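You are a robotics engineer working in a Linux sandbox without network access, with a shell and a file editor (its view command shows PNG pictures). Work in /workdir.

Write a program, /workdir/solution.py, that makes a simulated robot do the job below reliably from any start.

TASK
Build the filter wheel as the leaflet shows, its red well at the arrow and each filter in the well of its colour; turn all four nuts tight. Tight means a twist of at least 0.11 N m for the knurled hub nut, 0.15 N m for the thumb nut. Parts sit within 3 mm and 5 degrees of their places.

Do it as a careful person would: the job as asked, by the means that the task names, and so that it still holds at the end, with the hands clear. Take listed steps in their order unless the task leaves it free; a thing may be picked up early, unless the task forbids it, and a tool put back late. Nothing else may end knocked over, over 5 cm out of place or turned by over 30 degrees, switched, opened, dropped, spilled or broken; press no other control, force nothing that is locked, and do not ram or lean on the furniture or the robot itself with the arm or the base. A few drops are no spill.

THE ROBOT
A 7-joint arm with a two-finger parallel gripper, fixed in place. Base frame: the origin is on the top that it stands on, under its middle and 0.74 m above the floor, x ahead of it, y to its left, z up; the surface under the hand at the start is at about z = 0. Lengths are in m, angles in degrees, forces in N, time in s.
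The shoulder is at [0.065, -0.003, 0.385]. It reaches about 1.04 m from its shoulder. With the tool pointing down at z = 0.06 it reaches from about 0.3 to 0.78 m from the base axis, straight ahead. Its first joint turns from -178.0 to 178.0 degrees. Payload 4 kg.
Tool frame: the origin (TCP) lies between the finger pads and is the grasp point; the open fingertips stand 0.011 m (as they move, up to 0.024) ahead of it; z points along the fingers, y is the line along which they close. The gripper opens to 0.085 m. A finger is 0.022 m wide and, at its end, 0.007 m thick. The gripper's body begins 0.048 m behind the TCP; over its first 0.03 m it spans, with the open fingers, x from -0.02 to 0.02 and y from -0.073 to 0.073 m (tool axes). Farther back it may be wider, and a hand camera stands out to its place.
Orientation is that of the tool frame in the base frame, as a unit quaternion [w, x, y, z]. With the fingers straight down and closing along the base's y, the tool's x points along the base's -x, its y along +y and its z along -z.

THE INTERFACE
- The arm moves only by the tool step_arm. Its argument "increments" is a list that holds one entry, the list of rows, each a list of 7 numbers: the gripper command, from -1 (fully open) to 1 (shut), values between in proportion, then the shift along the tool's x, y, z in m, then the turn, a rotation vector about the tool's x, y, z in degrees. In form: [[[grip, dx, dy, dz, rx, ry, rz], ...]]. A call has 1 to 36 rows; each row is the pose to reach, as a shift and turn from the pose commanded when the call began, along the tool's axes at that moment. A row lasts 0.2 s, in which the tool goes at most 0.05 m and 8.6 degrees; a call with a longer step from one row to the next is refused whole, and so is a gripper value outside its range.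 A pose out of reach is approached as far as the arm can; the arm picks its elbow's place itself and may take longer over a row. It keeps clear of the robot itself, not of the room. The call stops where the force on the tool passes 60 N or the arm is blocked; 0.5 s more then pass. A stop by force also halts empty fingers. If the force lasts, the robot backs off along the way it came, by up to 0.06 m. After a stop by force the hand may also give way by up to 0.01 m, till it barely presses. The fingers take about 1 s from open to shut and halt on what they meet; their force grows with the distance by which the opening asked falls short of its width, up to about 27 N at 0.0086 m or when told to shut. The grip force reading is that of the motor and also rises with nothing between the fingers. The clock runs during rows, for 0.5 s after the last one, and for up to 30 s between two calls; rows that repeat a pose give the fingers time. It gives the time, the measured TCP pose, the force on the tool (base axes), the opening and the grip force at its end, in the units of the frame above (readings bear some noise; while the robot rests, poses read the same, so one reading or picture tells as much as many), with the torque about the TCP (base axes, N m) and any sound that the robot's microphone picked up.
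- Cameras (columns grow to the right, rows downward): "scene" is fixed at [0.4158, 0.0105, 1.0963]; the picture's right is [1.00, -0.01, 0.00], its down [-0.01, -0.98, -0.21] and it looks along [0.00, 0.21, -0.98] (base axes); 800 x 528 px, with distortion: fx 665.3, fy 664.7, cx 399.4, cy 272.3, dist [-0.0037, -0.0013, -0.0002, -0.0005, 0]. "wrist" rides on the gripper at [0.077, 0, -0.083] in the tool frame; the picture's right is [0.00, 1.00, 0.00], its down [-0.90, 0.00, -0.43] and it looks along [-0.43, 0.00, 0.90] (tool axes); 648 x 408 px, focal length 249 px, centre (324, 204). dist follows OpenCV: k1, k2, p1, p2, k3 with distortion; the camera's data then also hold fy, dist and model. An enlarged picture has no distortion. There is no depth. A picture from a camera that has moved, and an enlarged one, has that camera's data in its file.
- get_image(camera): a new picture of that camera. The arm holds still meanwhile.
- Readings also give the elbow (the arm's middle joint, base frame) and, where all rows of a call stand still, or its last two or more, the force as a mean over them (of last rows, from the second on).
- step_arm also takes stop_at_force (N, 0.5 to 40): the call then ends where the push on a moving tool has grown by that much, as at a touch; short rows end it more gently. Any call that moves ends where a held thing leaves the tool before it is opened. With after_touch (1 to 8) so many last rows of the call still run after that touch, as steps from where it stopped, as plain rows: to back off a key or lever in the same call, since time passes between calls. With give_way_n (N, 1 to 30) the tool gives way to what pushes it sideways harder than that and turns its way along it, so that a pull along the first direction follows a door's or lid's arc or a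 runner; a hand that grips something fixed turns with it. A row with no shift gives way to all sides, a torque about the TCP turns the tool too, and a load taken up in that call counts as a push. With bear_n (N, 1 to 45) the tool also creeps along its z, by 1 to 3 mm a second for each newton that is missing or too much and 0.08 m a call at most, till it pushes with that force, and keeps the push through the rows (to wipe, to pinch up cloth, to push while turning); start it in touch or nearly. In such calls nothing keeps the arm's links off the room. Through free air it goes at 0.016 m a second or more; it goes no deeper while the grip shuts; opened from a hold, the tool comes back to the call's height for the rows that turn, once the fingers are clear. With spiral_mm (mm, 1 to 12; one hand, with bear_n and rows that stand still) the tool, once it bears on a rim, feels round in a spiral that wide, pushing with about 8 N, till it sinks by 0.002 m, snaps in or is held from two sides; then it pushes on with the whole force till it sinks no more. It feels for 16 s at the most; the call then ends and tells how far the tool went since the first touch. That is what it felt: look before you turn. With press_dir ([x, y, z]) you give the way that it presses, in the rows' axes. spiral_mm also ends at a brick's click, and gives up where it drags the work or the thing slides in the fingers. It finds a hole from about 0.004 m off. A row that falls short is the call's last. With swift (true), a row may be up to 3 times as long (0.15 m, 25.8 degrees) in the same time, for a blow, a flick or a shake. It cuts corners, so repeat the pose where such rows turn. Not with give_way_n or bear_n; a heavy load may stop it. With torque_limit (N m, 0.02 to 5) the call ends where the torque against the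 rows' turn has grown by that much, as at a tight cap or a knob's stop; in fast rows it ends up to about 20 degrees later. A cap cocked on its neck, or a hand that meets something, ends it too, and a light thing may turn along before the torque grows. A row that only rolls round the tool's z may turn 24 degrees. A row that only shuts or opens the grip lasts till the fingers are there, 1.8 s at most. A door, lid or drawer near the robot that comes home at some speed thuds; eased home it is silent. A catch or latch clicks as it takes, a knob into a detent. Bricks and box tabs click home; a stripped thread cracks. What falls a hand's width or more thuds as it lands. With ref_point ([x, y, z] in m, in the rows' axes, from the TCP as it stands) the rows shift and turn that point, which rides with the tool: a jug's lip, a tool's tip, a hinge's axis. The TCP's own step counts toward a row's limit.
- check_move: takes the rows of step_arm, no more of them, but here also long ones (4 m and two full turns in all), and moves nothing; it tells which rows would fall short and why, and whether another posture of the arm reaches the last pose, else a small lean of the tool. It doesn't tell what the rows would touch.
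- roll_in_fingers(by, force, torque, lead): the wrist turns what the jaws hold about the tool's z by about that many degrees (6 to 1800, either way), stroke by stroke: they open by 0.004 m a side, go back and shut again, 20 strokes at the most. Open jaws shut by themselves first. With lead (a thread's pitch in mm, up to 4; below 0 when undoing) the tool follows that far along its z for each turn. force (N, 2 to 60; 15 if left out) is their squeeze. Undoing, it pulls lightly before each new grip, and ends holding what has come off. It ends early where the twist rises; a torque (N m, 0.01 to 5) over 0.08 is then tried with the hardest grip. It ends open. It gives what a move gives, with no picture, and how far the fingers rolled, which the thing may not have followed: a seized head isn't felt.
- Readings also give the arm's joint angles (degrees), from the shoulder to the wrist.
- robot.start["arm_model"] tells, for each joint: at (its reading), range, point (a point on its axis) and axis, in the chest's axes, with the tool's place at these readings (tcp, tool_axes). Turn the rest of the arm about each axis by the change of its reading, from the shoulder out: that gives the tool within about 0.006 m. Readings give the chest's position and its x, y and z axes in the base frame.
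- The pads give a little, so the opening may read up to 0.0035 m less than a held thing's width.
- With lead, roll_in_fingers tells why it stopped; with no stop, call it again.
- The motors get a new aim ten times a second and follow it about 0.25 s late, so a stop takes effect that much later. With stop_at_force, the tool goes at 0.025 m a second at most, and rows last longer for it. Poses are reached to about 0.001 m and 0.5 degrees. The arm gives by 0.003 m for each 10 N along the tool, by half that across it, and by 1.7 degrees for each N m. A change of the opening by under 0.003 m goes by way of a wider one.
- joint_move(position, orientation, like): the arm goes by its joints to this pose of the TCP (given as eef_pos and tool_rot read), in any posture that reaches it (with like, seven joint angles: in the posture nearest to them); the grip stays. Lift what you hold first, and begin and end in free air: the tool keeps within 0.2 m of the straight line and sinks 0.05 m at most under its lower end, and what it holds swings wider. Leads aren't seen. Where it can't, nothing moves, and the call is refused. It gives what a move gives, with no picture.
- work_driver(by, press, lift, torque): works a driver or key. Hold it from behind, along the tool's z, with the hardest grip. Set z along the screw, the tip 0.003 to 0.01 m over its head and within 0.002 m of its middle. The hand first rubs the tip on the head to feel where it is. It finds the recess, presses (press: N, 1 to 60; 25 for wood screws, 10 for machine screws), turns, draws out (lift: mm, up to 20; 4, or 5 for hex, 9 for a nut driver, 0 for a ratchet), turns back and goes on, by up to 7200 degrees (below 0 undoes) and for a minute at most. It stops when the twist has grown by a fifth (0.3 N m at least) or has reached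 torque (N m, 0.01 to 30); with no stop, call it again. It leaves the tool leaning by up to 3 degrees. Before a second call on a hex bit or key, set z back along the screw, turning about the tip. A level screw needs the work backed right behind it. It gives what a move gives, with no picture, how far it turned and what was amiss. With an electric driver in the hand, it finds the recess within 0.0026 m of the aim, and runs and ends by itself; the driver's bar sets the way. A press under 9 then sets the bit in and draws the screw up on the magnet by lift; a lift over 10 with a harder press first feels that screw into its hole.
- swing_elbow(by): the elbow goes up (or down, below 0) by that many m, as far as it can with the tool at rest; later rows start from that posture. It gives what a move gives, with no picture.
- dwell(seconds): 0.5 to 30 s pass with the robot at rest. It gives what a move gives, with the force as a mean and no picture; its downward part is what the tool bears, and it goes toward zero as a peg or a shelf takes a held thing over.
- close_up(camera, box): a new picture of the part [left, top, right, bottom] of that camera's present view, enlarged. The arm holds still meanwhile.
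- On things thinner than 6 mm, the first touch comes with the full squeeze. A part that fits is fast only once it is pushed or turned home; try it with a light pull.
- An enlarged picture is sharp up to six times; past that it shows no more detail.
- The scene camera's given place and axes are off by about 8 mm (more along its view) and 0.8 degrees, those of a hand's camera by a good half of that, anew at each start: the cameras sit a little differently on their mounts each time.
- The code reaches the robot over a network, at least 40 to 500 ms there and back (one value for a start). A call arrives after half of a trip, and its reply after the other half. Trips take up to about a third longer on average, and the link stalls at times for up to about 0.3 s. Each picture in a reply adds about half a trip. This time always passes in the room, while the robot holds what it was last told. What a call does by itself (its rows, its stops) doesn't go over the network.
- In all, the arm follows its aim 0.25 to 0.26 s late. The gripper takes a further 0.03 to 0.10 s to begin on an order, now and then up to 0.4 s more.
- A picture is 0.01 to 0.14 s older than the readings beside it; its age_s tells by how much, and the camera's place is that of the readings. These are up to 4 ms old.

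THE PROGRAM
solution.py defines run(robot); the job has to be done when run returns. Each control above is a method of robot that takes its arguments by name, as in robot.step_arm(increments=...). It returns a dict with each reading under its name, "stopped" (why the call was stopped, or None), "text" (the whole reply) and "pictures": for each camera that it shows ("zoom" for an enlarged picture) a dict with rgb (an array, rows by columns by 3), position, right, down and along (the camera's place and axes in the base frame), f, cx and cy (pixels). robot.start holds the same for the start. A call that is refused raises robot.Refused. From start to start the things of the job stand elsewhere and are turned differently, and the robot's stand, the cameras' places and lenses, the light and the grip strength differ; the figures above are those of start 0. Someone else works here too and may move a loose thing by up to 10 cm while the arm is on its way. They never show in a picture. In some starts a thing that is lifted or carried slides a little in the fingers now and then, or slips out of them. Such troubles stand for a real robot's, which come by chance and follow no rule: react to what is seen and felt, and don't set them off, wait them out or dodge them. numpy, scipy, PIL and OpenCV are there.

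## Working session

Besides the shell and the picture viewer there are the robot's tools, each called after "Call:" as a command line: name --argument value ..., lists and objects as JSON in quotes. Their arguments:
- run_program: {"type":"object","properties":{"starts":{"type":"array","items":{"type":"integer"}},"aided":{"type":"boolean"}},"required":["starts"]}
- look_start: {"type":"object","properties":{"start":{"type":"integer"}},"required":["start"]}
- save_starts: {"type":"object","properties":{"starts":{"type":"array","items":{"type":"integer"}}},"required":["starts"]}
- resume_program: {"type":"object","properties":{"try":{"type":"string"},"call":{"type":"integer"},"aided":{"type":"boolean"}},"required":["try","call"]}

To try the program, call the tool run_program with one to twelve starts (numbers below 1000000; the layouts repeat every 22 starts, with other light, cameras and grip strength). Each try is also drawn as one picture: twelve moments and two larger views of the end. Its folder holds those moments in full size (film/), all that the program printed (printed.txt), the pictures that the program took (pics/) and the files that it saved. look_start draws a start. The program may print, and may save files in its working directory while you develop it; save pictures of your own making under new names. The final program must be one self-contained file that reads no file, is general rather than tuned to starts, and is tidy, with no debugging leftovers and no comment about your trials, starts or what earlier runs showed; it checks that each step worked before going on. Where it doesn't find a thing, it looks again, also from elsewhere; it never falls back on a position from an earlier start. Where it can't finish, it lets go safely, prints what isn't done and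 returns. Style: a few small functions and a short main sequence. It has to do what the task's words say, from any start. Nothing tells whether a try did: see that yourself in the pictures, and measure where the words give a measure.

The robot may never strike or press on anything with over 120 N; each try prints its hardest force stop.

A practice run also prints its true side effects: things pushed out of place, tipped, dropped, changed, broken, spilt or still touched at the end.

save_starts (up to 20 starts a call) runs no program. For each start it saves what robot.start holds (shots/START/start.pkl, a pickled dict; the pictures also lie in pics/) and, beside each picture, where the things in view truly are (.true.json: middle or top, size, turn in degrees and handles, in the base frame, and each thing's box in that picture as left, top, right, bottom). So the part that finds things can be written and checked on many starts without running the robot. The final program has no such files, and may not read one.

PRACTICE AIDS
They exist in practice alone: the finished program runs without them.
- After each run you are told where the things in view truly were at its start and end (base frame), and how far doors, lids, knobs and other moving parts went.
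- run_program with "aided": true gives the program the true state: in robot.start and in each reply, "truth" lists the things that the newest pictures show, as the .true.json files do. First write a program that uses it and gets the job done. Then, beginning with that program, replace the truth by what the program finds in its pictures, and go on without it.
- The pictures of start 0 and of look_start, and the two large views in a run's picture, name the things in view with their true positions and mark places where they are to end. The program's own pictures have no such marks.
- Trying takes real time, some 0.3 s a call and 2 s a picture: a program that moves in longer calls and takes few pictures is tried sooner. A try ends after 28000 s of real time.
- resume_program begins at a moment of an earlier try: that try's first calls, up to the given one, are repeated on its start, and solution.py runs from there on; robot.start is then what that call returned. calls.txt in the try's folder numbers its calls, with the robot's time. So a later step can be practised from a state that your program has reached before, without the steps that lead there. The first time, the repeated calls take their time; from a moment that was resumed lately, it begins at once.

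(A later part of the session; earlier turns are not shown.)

View /workdir/v/a.png

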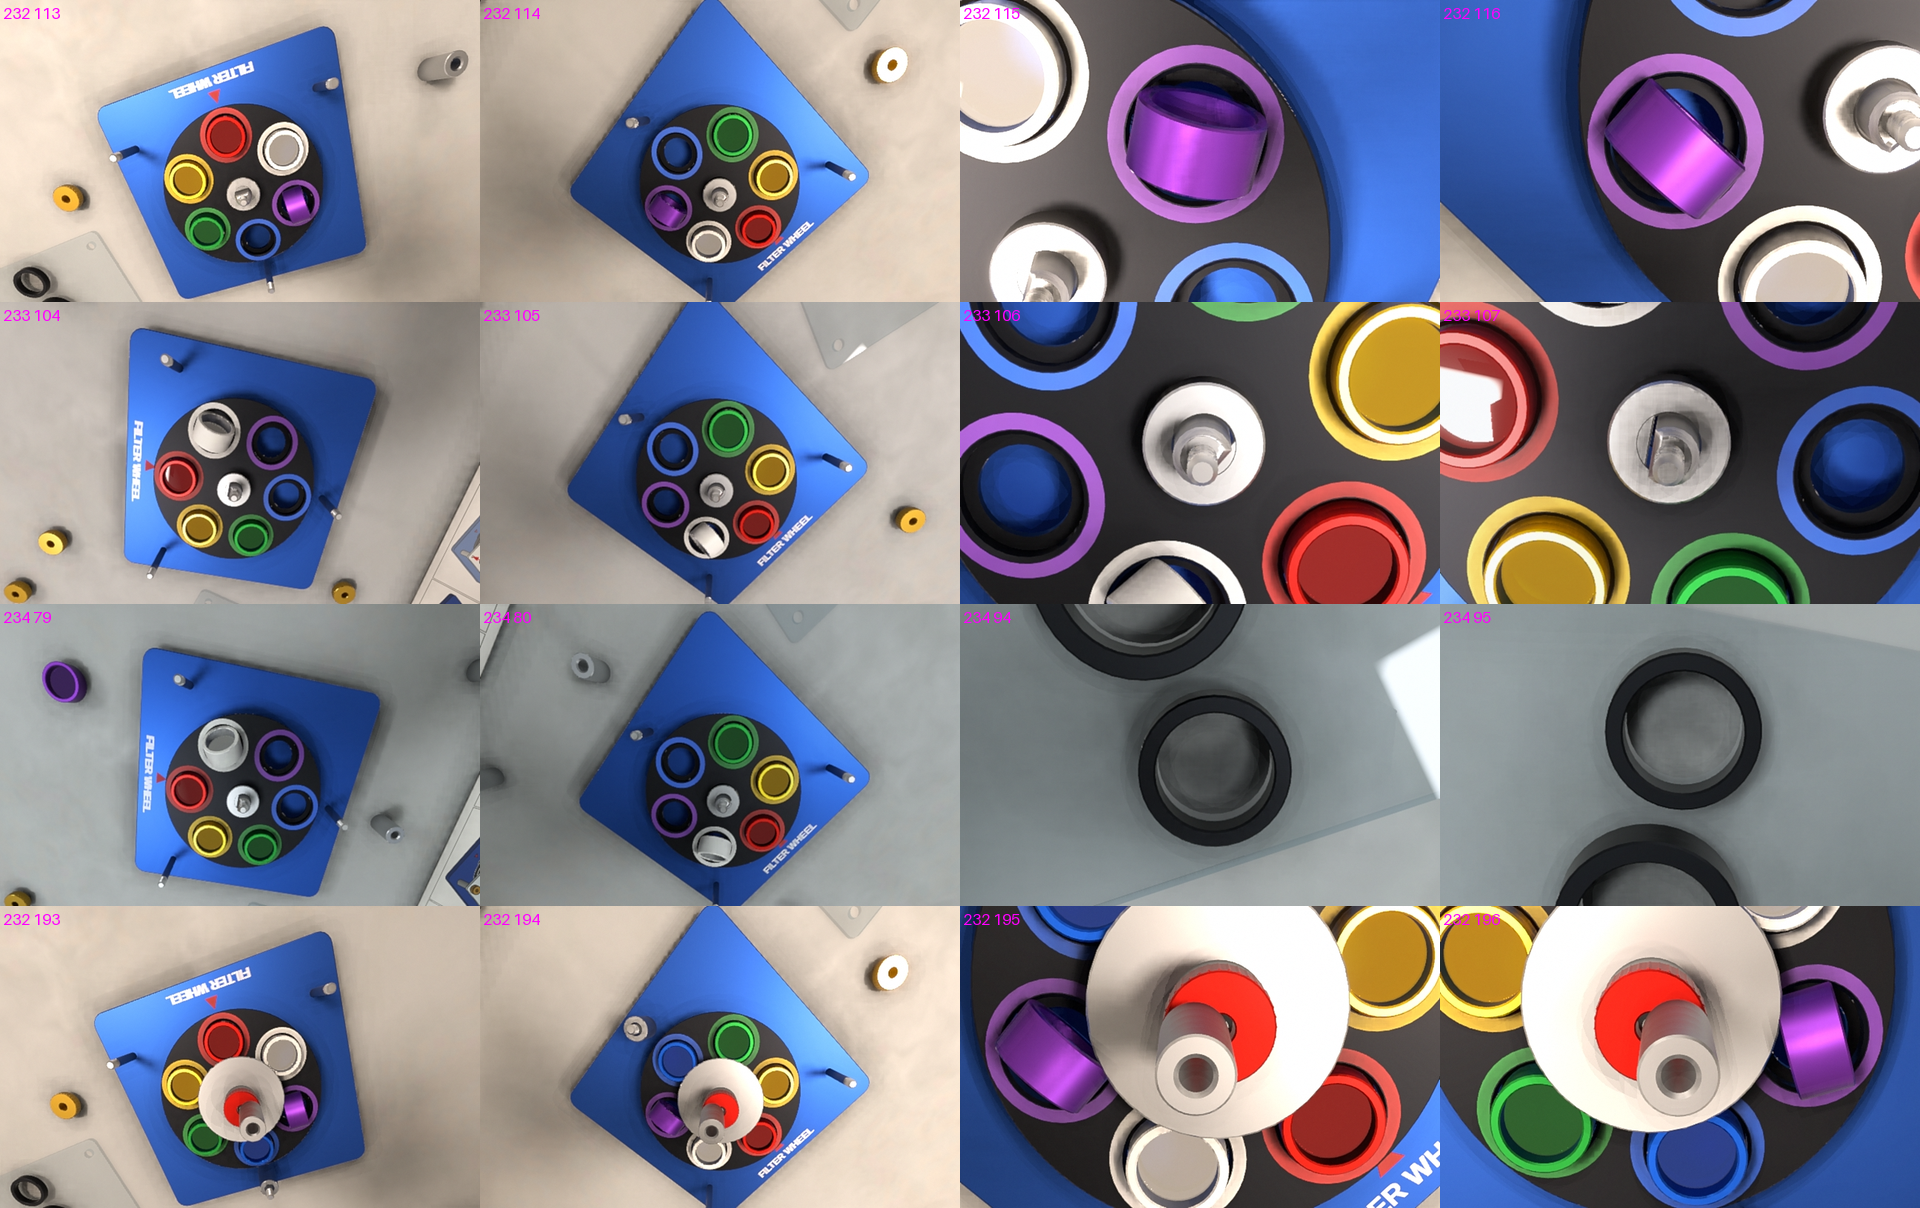

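```bash
cd /workdir; wc -l src/*; cat src/a_model.py src/b_vision.py
```

```text
  136 src/a_model.py
  576 src/b_vision.py
  239 src/c_arm.py
  290 src/d_table.py
  488 src/e_task.py
   54 src/z_debug.py
 1783 total
"""Builds the filter wheel model: finds the parts, stacks them as the leaflet shows, tightens the nuts.

Lengths are in metres and angles in degrees unless a name says otherwise.
"""
import copy
from dataclasses import dataclass, replace
from functools import cached_property, partial

import cv2
import numpy as np
from scipy import ndimage
from scipy.optimize import least_squares
from scipy.spatial.transform import Rotation

MM = 0.001
UP = np.array([0.0, 0.0, 1.0])


# ------------------------------------------------------------------ the kit

@dataclass(frozen=True)
class Kind:
    """Shape of a kind of part, in mm."""
    radius: float       # of its footprint
    height: float
    rings: tuple        # (radius, height) of the round edges seen from above
    face: tuple         # (radius, height) at which its colour shows
    colours: tuple
    grip: tuple         # width between the pads, and height of the fingertips over its foot
    body: tuple         # (radius, bottom, top) of its cylinders, the widest first
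    leans: tuple = ()   # how far from upright it can come to rest after a fall


CELL_COLOURS = ('green', 'yellow', 'red', 'white', 'purple', 'blue')
KINDS = {
    'bush': Kind(11, 12, ((10.7, 12), (7.0, 12)), (9, 12), ('orange', 'yellow'), (22, 3), ((10.8, 0, 12),), (90,)),
    'wheel': Kind(64, 18, ((64, 9), (12.8, 18)), (24, 9), ('black',), (26, 11), ((64, 0, 9.3), (12.8, 9.3, 18))),
    'cell': Kind(14, 15, ((13.8, 15), (11.2, 15)), (12.5, 15), CELL_COLOURS, (28, 8), ((13.9, 0, 15),), (90,)),
    'disc': Kind(33, 13, ((33, 3), (12.6, 13), (6.5, 13)), (9.5, 13), ('white',), (25.5, 5), ((33, 0, 3), (12.6, 3, 13))),
    'hub nut': Kind(13, 12, ((12.6, 12), (3.7, 12)), (9, 12), ('red',), (26, 3), ((12.7, 0, 12),), (90,)),
    'spacer': Kind(8, 37.4, ((7.7, 37.4), (3.8, 37.4)), (6, 37.4), ('white',), (16, 22), ((7.8, 0, 37.4),), (90,)),
    'cover': Kind(21.4, 18.4, ((21.4, 18.4), (16.4, 18.4)), (19, 18.4), ('black',), (42.5, 8.5), ((21.4, 0, 18.4),)),
    'thumb nut': Kind(11.5, 13, ((11.2, 13), (3.7, 13)), (9, 13), ('yellow', 'orange', 'white'), (23, 4),
                      ((11.3, 5, 13), (7.8, 0, 5)), (55, 90, 180)),
}

KEYED = ('wheel', 'cover')      # the parts whose yaw matters
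CLAMPS = ('disc', 'hub nut')    # those that go on only with the wheel's red well at the arrow

# The base's frame has its origin under the spindle, and the arrow on its -y axis.
BASE_TOP = 16 * MM
BASE_HALF = np.array([94.55, 93.1]) * MM
BASE_MIDDLE = np.array([0, 1.6, 0]) * MM
SENSOR = np.array([0, -43.9, 16.9]) * MM
POSTS = np.array([[0, 78, 0], [-75, -55, 0], [75, -55, 0]]) * MM
WELL_ANGLES = {'red': -90, 'yellow': -30, 'green': 30, 'blue': 90, 'purple': 150, 'white': 210}
WELL_CIRCLE = 44 * MM
WHEEL_SEAT = 28 * MM
COVER_PLATE = 6 * MM
COVER_MIDDLE, COVER_HALF = np.array([0, 11, 0]) * MM, np.array([87.9, 79]) * MM
COVER_CORNERS = COVER_MIDDLE + np.array([[-1, -1, 0], [1, -1, 0], [1, 1, 0], [-1, 1, 0]]) * np.r_[COVER_HALF, 0]
BOARD_WIDTH, BOARD_LENGTH, BOARD_LEAN = 0.412, 0.296, 30.7


# ------------------------------------------------------------------ geometry

def wrap(angle):
    return (angle + 180) % 360 - 180


def unit(angle):
    """Level unit vectors at these headings."""
    a = np.radians(angle)
    return np.stack([np.cos(a), np.sin(a), 0 * a], -1)


def bearing(vector):
    return np.degrees(np.arctan2(vector[1], vector[0]))


def apart(a, b):
    """Distance on the table."""
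    return np.linalg.norm(np.asarray(a)[..., :2] - np.asarray(b)[..., :2], axis=-1)


def turned(vectors, yaw):
    yaw = np.asarray(yaw, float)[..., None] if np.ndim(yaw) else yaw
    v = np.asarray(vectors, float)
    return v[..., :1] * unit(yaw) + v[..., 1:2] * unit(yaw + 90) + v[..., 2:] * UP


def placed(points, pose):
    """Points of a thing's own frame at the pose (x, y, yaw), or at each of many poses."""
    pose = np.asarray(pose, float)
    origin = pose * [1, 1, 0]
    return turned(points, pose[..., 2]) + (origin[:, None] if pose.ndim > 1 else origin)


def ring(centre, radius, count=40):
    """A level circle as an edge: its points and its direction at each."""
    angles = np.arange(count) * 360 / count
    return np.stack([np.asarray(centre) + radius * unit(angles), unit(angles + 90)])


def line(a, b, count=24):
    a, b = np.asarray(a, float), np.asarray(b, float)
    return np.stack([np.linspace(a, b, count), np.tile((b - a) / np.linalg.norm(b - a), (count, 1))])


def polygon(corners, count):
    return joined(line(corners[i - 1], corners[i], count) for i in range(len(corners)))


def joined(edges):
    return np.concatenate(list(edges), 1)


def edges_at(edges, pose):
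    return placed(edges[0], pose), turned(edges[1], np.asarray(pose)[..., 2])


def combinations(*ranges):
    return np.stack(np.meshgrid(*ranges, indexing='ij'), -1).reshape(-1, len(ranges))


def best_of(score, *ranges):
    """Grid search: the best combination of values from the ranges, and its score."""
    grid = combinations(*ranges)
    scores = np.concatenate([score(chunk) for chunk in np.array_split(grid, len(grid) // 2000 + 1)])
    return grid[np.argmax(scores)], scores.max()


def span(middle, half, step):
    count = round(half / step)
    return middle + step * np.arange(-count, count + 1)


# ------------------------------------------------------------------ pictures

class Picture:
    """An undistorted picture and the pose of its camera."""

    def __init__(self, raw, position, mount=np.zeros(6)):
        self.rgb = raw['rgb'].astype(np.float32)
        self.focal, self.centre = raw['f'], np.array([raw['cx'], raw['cy']]) - 0.5
        axes = np.stack([raw['right'], raw['down'], raw['along']], 1)
        self.given = np.array(position, float), Rotation.from_matrix(axes).as_matrix()
        self.correct(mount)

    @cached_property
    def tensor(self):
        return edge_tensor(self.rgb, 1.0)

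    def correct(self, mount):
        """Applies the camera's mounting error: a shift and a turn (radians) in its own axes."""
        position, axes = self.given
        self.position = position + axes @ mount[:3]
        self.axes = axes @ Rotation.from_rotvec(mount[3:6]).as_matrix()

    def project(self, points):
        local = (points - self.position) @ self.axes
        return local[..., :2] / np.maximum(local[..., 2:], 1e-3) * self.focal + self.centre

    def on_level(self, pixels, z):
        rays = np.insert((np.asarray(pixels) - self.centre) / self.focal, 2, 1, -1) @ self.axes.T
        return self.position + rays * (z - self.position[2]) / np.minimum(rays[..., 2:], -0.1)

    def shows(self, points, border=3):
        pixels = self.project(points)
        return np.all((pixels > border) & (pixels < np.array(self.rgb.shape[1::-1]) - border), -1)

    def sample(self, points, image=None):
        return lookup(self.rgb if image is None else image, self.project(points))

    def pixel_size(self, point):
        return np.linalg.norm(point - self.position) / self.focal

    def normals(self, points, directions):
        step = self.project(points + 0.1 * MM * directions) - self.project(points)
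        step /= np.linalg.norm(step, axis=-1, keepdims=True) + 1e-12
        return step[..., ::-1] * [1, -1]

    def expected_tensor(self, points, directions):
        x, y = np.moveaxis(self.normals(points, directions), -1, 0)
        return np.stack([x * x - y * y, 2 * x * y], -1)

    def edge_score(self, points, directions):
        """Up to 1: how well the picture's edges follow these directions at these points."""
        return (self.sample(points, self.tensor) * self.expected_tensor(points, directions)).sum(-1).mean(-1)

    def nearest_edges(self, points, directions, reach):
        """The strongest edge within reach of each point: its pixel, its normal and a weight."""
        pixels, normals = self.project(points), self.normals(points, directions)
        size = self.pixel_size(points.mean(0))
        offsets = span(0, max(2, reach / size) + 1, 0.25)
        across = pixels[:, None] + offsets[:, None] * normals[:, None]
        along = normals[:, None, ::-1] * [1, -1]
        profile = np.mean([lookup(self.rgb, across + k * along) for k in (-1, 0, 1)], 0)
        slope = np.linalg.norm(ndimage.gaussian_filter1d(profile, 3, axis=1, order=1), axis=2) * 4
        peak = slope[:, 1:-1].argmax(1) + 1
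        before, top, after = (slope[np.arange(len(peak)), peak + k] for k in (-1, 0, 1))
        shift = offsets[peak] + np.clip(0.125 * (after - before) / np.maximum(2 * top - before - after, 1e-6), -0.2, 0.2)
        found = (peak > 3) & (peak < len(offsets) - 4) & (top > 2.5) & self.shows(points)
        return pixels + shift[:, None] * normals, normals, found * size / MM

    def with_pixels(self, rgb):
        other = copy.copy(self)
        other.rgb = rgb
        vars(other).pop('tensor', None)
        return other

    def patch(self, point, size, count=160):
        """A square of the view round a point, with pixels of this size there."""
        scale = self.pixel_size(point) / size
        corner = self.project(point) * scale - count / 2
        other = self.with_pixels(cv2.warpAffine(cv2.GaussianBlur(self.rgb, (0, 0), 0.4 / scale), np.c_[scale * np.eye(2), -corner],
                                                (count, count), borderMode=cv2.BORDER_REPLICATE))
        other.focal, other.centre = self.focal * scale, self.centre * scale - corner
        return other

    def blue_only(self):
        """The same view with nothing but how much bluer than red each pixel is."""
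        return self.with_pixels(np.dstack([0.3 * (self.rgb[..., 2] - self.rgb[..., 0])] * 3))


def lookup(image, pixels):
    """The image's values at these pixels, 0 outside it."""
    flat = np.clip(pixels.reshape(-1, 2), -9, 9999).astype(np.float32)
    padded = np.resize(flat, (len(flat) // 1024 + 1, 1024, 2))
    values = cv2.remap(image, padded, None, cv2.INTER_LINEAR)
    return values.reshape((-1,) + image.shape[2:])[:len(flat)].reshape(pixels.shape[:-1] + image.shape[2:])


def edge_tensor(rgb, blur):
    """Cosine and sine of twice each pixel's edge normal, faded out where the contrast is faint."""
    image = cv2.GaussianBlur(np.log(rgb + 40), (0, 0), blur)
    gx, gy = cv2.Sobel(image, -1, 1, 0) / 8, cv2.Sobel(image, -1, 0, 1) / 8
    xx, xy, yy = (gx * gx).sum(2), (gx * gy).sum(2), (gy * gy).sum(2)
    return np.dstack([xx - yy, 2 * xy]) / (cv2.dilate(xx + yy, np.ones((3, 3))) * 0.8 + 0.02 ** 2)[..., None]


def fit(pictures, model, guess, scale, reaches):
    """Refines the parameters of model(parameters, picture) -> edges till these lie on the pictures' edges.

    Gives the parameters, and for each edge point whether a picture's edge runs through it.
    """
    values = np.array(guess, float)
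    for reach in reaches:
        seen = [picture.nearest_edges(*model(values, picture), reach) for picture in pictures]

        def misses(trial):
            parts = []
            for picture, (pixels, normals, weights) in zip(pictures, seen):
                points = model(trial, picture)[0]
                parts.append(((picture.project(points) - pixels) * normals).sum(1) * weights)
            return np.concatenate(parts + [0.02 * (trial - guess) / scale])

        result = least_squares(misses, values, loss='cauchy', f_scale=reach / MM / 4, x_scale=scale, max_nfev=15)
        values = result.x
    used = np.concatenate([weights for _, _, weights in seen]) > 0
    return values, used & (np.abs(result.fun[:len(used)]) < 0.5)


# ------------------------------------------------------------------ finding things

@dataclass(eq=False)
class Thing:
    kind: str
    pose: np.ndarray    # x, y, yaw
    colour: str
    score: float
    lean: float = 0.0   # of its axis from upright, toward the yaw
    floor: float = 0.0  # the height of what it rests on

    @property
    def foot(self):
        return np.r_[self.pose[:2], self.floor]

    @property
    def axes(self):
        return Rotation.from_euler('yz', [self.lean, self.pose[2]], degrees=True).as_matrix()

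    @property
    def middle(self):
        """Of its widest cylinder."""
        radius, *ends = body_of(self.kind).T
        lean = np.radians(self.lean)
        return self.foot + UP * np.max(radius * np.sin(lean) - np.array(ends) * np.cos(lean))


@dataclass
class Sighting:
    """How a part differs from where it should be, as a hand with this heading sees it."""
    heading: float
    score: float
    ahead: float        # mm
    aside: float        # mm
    turn: float = 0.0
    pitch: float = 0.0

    @property
    def change(self):
        """Of the pose (x, y, yaw)."""
        return turned([self.ahead, self.aside, 0], self.heading) * MM + UP * self.turn

    def agrees(self, within):
        return self.score > 0.25 and np.hypot(self.ahead, self.aside) < within and abs(self.turn) < 4.5


def colour_names(rgb, table):
    """Names the colour of each pixel, balanced against the table's grey."""
    hue, saturation, value = cv2.split(cv2.cvtColor(np.float32(rgb / np.maximum(table, 1)), cv2.COLOR_RGB2HSV))
    hues = np.array(['red', 'orange', 'yellow', 'green', 'blue', 'purple', 'red'])
    return np.where((saturation < 0.3) | (value < 0.25), np.where(value < 0.5, 'black', 'white'),
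                    hues[np.searchsorted([15, 35, 80, 180, 250, 325], hue)])


def colour_name(samples, table):
    return str(colour_names(np.median(samples, 0)[None, None], table)[0, 0])


def table_colour(picture, point):
    around = joined(ring(point * [1, 1, 0], radius) for radius in (0.025, 0.05, 0.08, 0.11))[0]
    samples = picture.sample(around[picture.shows(around)])
    grey = samples[(np.ptp(samples, axis=1) < 0.3 * samples.max(1, initial=1)) & (samples.sum(1) > 180)]
    bright = grey[grey.sum(1) >= np.median(grey.sum(1))] if len(grey) else np.full((1, 3), 170.0)
    return np.median(bright, 0)


def ring_kernels(radius, step):
    """Two kernels that sum an edge tensor round a circle."""
    offsets = span(0, radius + 3 * step, step)
    x, y = np.meshgrid(offsets, offsets)
    weight = np.exp(-0.5 * ((np.hypot(x, y) - radius) / (0.6 * step)) ** 2)
    angle = 2 * np.arctan2(y, x)
    return np.float32([np.cos(angle), np.sin(angle)]) * weight / weight.sum()


def well_place(colour):
    return WELL_CIRCLE * unit(WELL_ANGLES[colour])


def part_edges(kind):
    """The edges that a part shows from any side, in its own frame."""
    edges = [ring(UP * z * MM, radius * MM) for radius, z in KINDS[kind].rings]
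    if kind == 'wheel':
        edges += [ring(well_place(colour) + UP * 9.3 * MM, 19.3 * MM, 24) for colour in WELL_ANGLES]
    if kind == 'cover':
        edges += [ring(SENSOR * [1, 1, 0] + UP * 13.4 * MM, radius * MM) for radius in (16.4, 12.7)]
    return joined(edges)


def silhouette(edge, eye, foot, top, outer=True):
    """The outline of a wall along an anticlockwise edge: its foot (mm) where it faces the eye, else its top."""
< truncated lines 363-446 >
...ne, kernel in zip(cv2.split(tensors[z]), ring_kernels(radius * MM, MM)):
                score = score + cv2.filter2D(plane, -1, kernel, borderType=cv2.BORDER_CONSTANT) / len(rings)
        peaks = (score > 0.3) & (score == cv2.dilate(score, np.ones((15, 15))))
        things += [examine(picture, name, point, value) for point, value in zip(ground[peaks], score[peaks])]
    return [thing for thing in things if thing and thing.score > 0.33]


def body_of(kind):
    """The part's cylinders, with their ends counted from the middle of the widest."""
    body = np.array(KINDS[kind].body) * MM
    return body - body[0, 1:].mean() * np.array([0, 1, 1])


def footprint(thing):
    """Radius and height of an upright cylinder round the part."""
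    radius, height = KINDS[thing.kind].radius * MM, KINDS[thing.kind].height * MM
    return (np.hypot(radius, height / 2), 2 * radius) if thing.lean % 180 else (radius, height)


def body_edges(thing, eye, gap=1.2 * MM):
    """The edges that a round part shows to an eye, however it lies."""
    body, bore = body_of(thing.kind), KINDS[thing.kind].rings[-1][0] * MM
    view = (eye - thing.middle) @ thing.axes / np.linalg.norm(eye - thing.middle)
    rims = [(radius, z) for radius, *ends in [*body, (bore, body[:, 1].min(), body[:, 2].max())] for z in ends]
    flanks = [(radius * unit(bearing(view) + side), low, high) for radius, low, high in body for side in (-90, 90)]
    edges = joined([ring(UP * z, radius, round(2 * np.pi * radius / gap)) for radius, z in rims]
                   + [line(at + UP * low, at + UP * high, round((high - low) / gap)) for at, low, high in flanks])
    rays = edges[0, :, None, None] + np.array([0.7, 1.5, 3, 6, 10, 15])[:, None, None] * MM * view
    hidden = np.any((apart(rays, UP) < body[:, 0] - 1e-5) & (rays[..., 2] > body[:, 1]) & (rays[..., 2] < body[:, 2]), (1, 2))
    points, directions = edges[:, ~hidden & (np.abs(edges[1] @ view) < 0.87)] @ thing.axes.T
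    return points + thing.middle, directions


def tint(rgb, table, colours):
    """For each pixel: 1 where it has one of these colours, -1 where not, 0 where that can't be told from the table."""
    names = colour_names(rgb, table)
    if colours == ('white',):
        return np.float32(np.isin(names, ('white', 'black'))) - 1
    return np.float32(np.where(names == 'white', -1.0 * (rgb.max(2) < 250), 2.0 * np.isin(names, colours) - 1))


def body_maps(picture, colouring, thing):
    """For a round part with its middle at any pixel of a patch: the evidence in edges and colour, and the score."""
    size = picture.pixel_size(thing.middle)
    half = int(1.2 * np.hypot(KINDS[thing.kind].radius, KINDS[thing.kind].height / 2) * MM / size) + 4
    corner, kernels = picture.project(thing.middle) - half, np.zeros((3, 2 * half + 1, 2 * half + 1), np.float32)
    edges = body_edges(thing, picture.position)
    columns, rows = np.clip(np.int32(picture.project(edges[0]) - corner + 0.5), 0, 2 * half).T
    np.add.at(kernels, (slice(2), rows, columns), picture.expected_tensor(*edges).T)
    for radius, *ends in body_of(thing.kind):
        rims = joined(ring(UP * z, radius, 24) for z in ends)[0] @ thing.axes.T + thing.middle
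        cv2.fillConvexPoly(kernels[2], cv2.convexHull(np.int32((picture.project(rims) - corner) * 16)), 1, shift=4)
    cosine, sine, colour = (cv2.filter2D(plane, -1, kernel, borderType=cv2.BORDER_CONSTANT)
                            for plane, kernel in zip([*cv2.split(picture.tensor), colouring], kernels))
    return np.float32(np.dstack([cosine + sine - 0.3 * len(rows) + 0.2 * (size / MM) ** 2 * colour,
                                 (cosine + sine) / len(rows) + 0.2 * colour / kernels[2].sum()]))


def match_body(views, guess, yaws, shifts):
    """The best of these yaws and shifts for a round part with its lean; and the evidence for it."""
    matches = []
    for yaw in yaws:
        thing = replace(guess, pose=np.r_[guess.pose[:2], yaw])
        evidence, scores = np.mean([picture.sample(thing.middle + shifts, body_maps(picture, colouring, thing))
                                    for picture, colouring in views], 0).T
        x, y, z = shifts[evidence.argmax()]
        best = replace(thing, pose=thing.pose + [x, y, 0], floor=thing.floor + z, score=scores[evidence.argmax()])
        matches.append((evidence.max(), best))
    return max(matches, key=lambda match: match[0])


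def colours_of(part):
    return (part.colour,) if part.kind == 'cell' else KINDS[part.kind].colours


def is_like(part, other):
    return part.kind == other.kind and colours_of(part) == colours_of(other)


def rests(kind):
    return 0, *KINDS[kind].leans


def resting_pose(pictures, guess, leans, shifts):
    """The small part that is at one of these shifts from the guess, the way it lies. Two views also tell its height."""
    coarse, fine = [[(view, cv2.GaussianBlur(tint(view.rgb, table_colour(picture, guess.foot), colours_of(guess)), (0, 0), 1))
                     for picture in pictures for view in [picture.patch(guess.middle, size * MM)]] for size in (0.7, 0.45)]
    nudges = combinations(span(0, 1.2, 0.3), span(0, 1.2, 0.3), span(0, 2 * (len(pictures) > 1), 0.5)) * MM
    matches = []
    for lean in leans:
        half = 180 * (lean % 180 > 0)
        _, thing = match_body(coarse, replace(guess, lean=lean), span(0, half, 10), shifts)
        matches.append(match_body(fine, thing, span(thing.pose[2], half / 20, 1.5), nudges))
    log('  rest', guess.kind, guess.foot, [(m[1].lean, round(float(m[0])), round(float(m[1].score), 2)) for m in matches])
    return max(matches, key=lambda match: match[0])[1]


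def around(reach, depth=0):
    """Shifts up to so many mm to the sides, and up or down."""
    return combinations(span(0, reach, 1), span(0, reach, 1), span(0, depth, 2)) * MM


def shows_lead_in(picture, nut):
    """Whether the hub nut has its underside up, where the bore's chamfer is wider."""
    def rim(radius):
        return best_of(lambda poses: picture.edge_score(*edges_at(ring(nut.floor * UP + 12 * MM * UP, radius * MM), poses)),
                       span(nut.pose[0], 0.8 * MM, 0.05 * MM), span(nut.pose[1], 0.8 * MM, 0.05 * MM), [0])[1]
    return rim(4.42) > rim(3.92)


def likely_spots(picture, middle, half, colours, known):
    """Small patches of these colours, or for white of any contrast, beside the known things; the clearest first."""
    grid = ground_grid(picture, middle, half) + UP * 10 * MM
    rgb, shown = picture.sample(grid), picture.shows(grid)
    table = table_colour(picture, grid.mean((0, 1)))
    marks = tint(rgb, table, colours)
    if colours == ('white',):
        grey = np.uint8(np.where(shown, rgb.mean(2), table.mean()))
        marks = marks + np.minimum(np.abs(np.log((grey + 20.0) / (cv2.medianBlur(grey, 41) + 20.0))) / 0.2, 1)
    for thing in known:
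        shown &= apart(grid, thing.pose) > footprint(thing)[0] + 3 * MM
    smooth = cv2.GaussianBlur(np.float32(np.maximum(marks, 0) * shown), (0, 0), 12)
    xx, xy, yy = (cv2.Sobel(smooth, -1, 2 - k, k) * 36 for k in range(3))
    compact = -(xx + yy) / 2 - np.hypot((xx - yy) / 2, xy)    # the weaker curvature, which a long edge lacks
    peaks = (compact > 0.035) & (compact == cv2.dilate(compact, np.ones((21, 21))))
    return grid[peaks][np.argsort(-compact[peaks])] * [1, 1, 0]


def rank(thing):
    """A large part wins over the rings that it bears."""
    return thing.score + 0.3 * (thing.kind in KEYED and thing.score > 0.45)


def covers(thing, other):
    return apart(thing.pose, other.pose) < 0.85 * (KINDS[thing.kind].radius + 8) * MM


def distinct(things):
    """Keeps the best reading of each spot."""
    kept = []
    for thing in sorted(things, key=rank, reverse=True):
        if not any(covers(other, thing) for other in kept):
            kept.append(thing)
    return kept


def sight(picture, kind, foot, yaw, sideways=3.2):
    """Compares a part that the hand camera sees from close by with the place where its foot should be."""
    heading, top = bearing(picture.given[1][:, 0]) + 90, UP * KINDS[kind].height * MM
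    points, directions = (turned(part, yaw) for part in close_edges(kind, turned(picture.position - foot, -yaw)))
    shown = picture.shows(points + foot)

    def edges(ahead, aside, turn=0, pitch=0):
        spin = Rotation.from_rotvec(UP * turn + unit(heading + 90) * pitch, degrees=True).as_matrix()
        return (points[shown] - top) @ spin.T + top + foot + turned([ahead, aside, 0], heading) * MM, directions[shown] @ spin.T

    def score(grid):
        return np.array([picture.edge_score(*edges(*row)) for row in grid])

    if shown.mean() < 0.3:
        return Sighting(heading, 0, 0, 0)
    rough, _ = best_of(score, span(0, 8, 0.4), span(0, sideways, 0.4))
    if kind in KEYED:
        rough, _ = best_of(score, [rough[0]], [rough[1]], span(0, 8, 0.25))
        rough, _ = best_of(score, span(rough[0], 2, 0.4), [rough[1]], span(rough[2], 0.5, 0.5), span(0, 10, 2))
    values, _ = fit([picture], lambda values, _: edges(*values), rough, np.ones(len(rough)), [0.9 * MM, 0.5 * MM])
    return Sighting(heading, score([values])[0], *values)


def base_edges(picture, pose):
    """The sensor's rim and the top edges of the plate, but for those whose side faces the camera."""
    eye = turned(picture.position - pose * [1, 1, 0], -pose[2]) - BASE_MIDDLE
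    edges = [ring(SENSOR, 11.8 * MM)]
    for axis in (0, 1):
        for sign in (-1, 1):
            if sign * eye[axis] < BASE_HALF[axis]:
                middle = BASE_MIDDLE + UP * BASE_TOP + sign * BASE_HALF[axis] * np.eye(3)[axis]
                edges.append(line(middle - 0.08 * np.eye(3)[1 - axis], middle + 0.08 * np.eye(3)[1 - axis], 30))
    return joined(edges)


def blueness(picture):
    red, green, blue = cv2.split(picture.rgb)
    return (blue - red) / (blue + red + 30)


def find_base(picture, middle, half, yaw=None, step=2 * MM):
    """The base's pose from its blue plate, or None. The dark sensor tells which way it faces, unless a yaw is known."""
    x, y = np.meshgrid(span(middle[0], half, step), span(middle[1], half, step))
    blue = blueness(picture)
    mask = np.uint8(picture.sample(np.dstack([x, y, 0 * x + BASE_TOP]), blue) > 0.38)
    for outline in cv2.findContours(mask, cv2.RETR_EXTERNAL, cv2.CHAIN_APPROX_NONE)[0]:
        (column, row), sides, angle = cv2.minAreaRect(outline)
        if all(abs(side * step - 0.192) < 0.016 for side in sides):
            centre = np.array([x[0, 0] + column * step, y[0, 0] + row * step, 0])
            poses = np.array([centre - turned(BASE_MIDDLE, turn) + UP * turn for turn in wrap(angle + np.arange(4) * 90)])
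            if yaw is not None:
                return poses[np.argmin(np.abs(wrap(poses[:, 2] - yaw)))]
            sensor = picture.sample(placed(ring(SENSOR, 7 * MM)[0], poses), blue).mean(1)
            if np.sort(sensor)[0] < 0.7 * np.sort(sensor)[2]:
                return poses[np.argmin(sensor)]
    return None


def wheel_turn(picture, base):
    """By how much the mounted wheel's red well is off the arrow."""
    wells = joined(ring(well_place(colour) + UP * (WHEEL_SEAT + 9.3 * MM), 19.3 * MM) for colour in WELL_ANGLES)
    rough = wheel_yaw(picture, base * [1, 1, 0] + UP * WHEEL_SEAT)
    pose, _ = best_of(lambda poses: picture.edge_score(*edges_at(wells, poses)), [base[0]], [base[1]], span(rough, 12, 0.25))
    log('  wheel', wrap(pose[2] - base[2]), _, wrap(rough - base[2]))
    return wrap(pose[2] - base[2])


def on_board(across, up):
    """Points of the leaflet's board, in a frame at the middle of its foot with y to the back."""
    across, up = np.broadcast_arrays(across, up)
    lean = np.radians(BOARD_LEAN)
    return np.stack([across, up * np.sin(lean), up * np.cos(lean) + 4 * MM], -1).reshape(-1, 3)


def find_leaflet(picture, base):
    """The pose of the leaflet's board: a printed rectangle with plain surroundings, facing the base."""
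    grey = np.log(picture.rgb.min(2) + 40)
    busy = cv2.GaussianBlur(np.float32(cv2.morphologyEx(grey, cv2.MORPH_GRADIENT, np.ones((3, 3))) > 0.2), (0, 0), 2)
    half = BOARD_WIDTH / 2
    inside = on_board(*np.meshgrid(np.linspace(0.02 - half, half - 0.02, 13), np.linspace(0.02, 0.26, 9)))
    around = np.concatenate([on_board(np.linspace(-half, half, 20), -0.02)]
                            + [on_board(side * (half + 0.02), np.linspace(0, 0.28, 10)) for side in (-1, 1)])

    def poses_of(grid):
        return base * [1, 1, 0] + grid[:, :1] * unit(grid[:, 2]) + grid[:, 1:2] * unit(grid[:, 2] + 90) + grid[:, 2:] * UP

    def printed(grid):
        poses = poses_of(grid)
        return picture.sample(placed(inside, poses), busy).mean(1) - picture.sample(placed(around, poses), busy).mean(1)

    rough = poses_of(best_of(printed, span(0, 0.24, 0.02), span(0.3, 0.18, 0.015), np.arange(-180, 180, 5))[0][None])[0]
    outline = joined([line(*on_board([-half, half], 0), 40)]
                     + [line(*on_board(across, [0, 0.27]), 16) for across in (-half, half)])
    return best_of(lambda poses: picture.edge_score(*edges_at(outline, poses)),
                   span(rough[0], 0.05, 3 * MM), span(rough[1], 0.05, 3 * MM), span(rough[2], 15, 0.8))


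def behind_board(picture, leaflet, point):
    """Whether the line of sight to a point of the table passes through the leaflet."""
    half = BOARD_WIDTH / 2 + 0.005
    corners = placed(on_board([-half, half, half, -half], [0, 0, BOARD_LENGTH, BOARD_LENGTH]), leaflet)
    shadow = picture.position + (corners - picture.position) * picture.position[2] / np.maximum(
        picture.position[2] - corners[:, 2:], 0.01)
    return cv2.pointPolygonTest(np.float32(shadow[:, :2]), tuple(point[:2].tolist()), False) > 0


def calibrate(pictures, base):
    """From several views of the base: the hand camera's mounting error, the base's pose and the table's level."""
    edges = {picture.blue_only(): base_edges(picture, base) for picture in pictures}

    def model(values, picture):
        picture.correct(values[:6])
        points, directions = edges_at(edges[picture], values[6:9])
        return points + UP * values[9], directions

    values, matched = fit(list(edges), model, np.r_[np.zeros(6), base, 0], np.r_[[MM] * 8, 0.3, 0.2 * MM],
                          np.array([14, 10, 6, 3, 1.5, 0.8, 0.5]) * MM)
    return values[:6], values[6:9], values[9], matched.mean()


def refine_base(picture, guess):
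    """The base's exact pose, or None where too little of its outline matches, lengthwise or crosswise."""
    edges = base_edges(picture, guess)
    pose, matched = fit([picture.blue_only()], lambda values, _: edges_at(edges, values), guess,
                        np.array([MM, MM, 1]), np.array([6, 3, 1.5, 0.7]) * MM)
    support = (edges[1][matched, :2] ** 2).sum(0)
    log('  base', (pose - guess) * [1e3, 1e3, 1], support)
    return pose if support.min() > 14 else None
```

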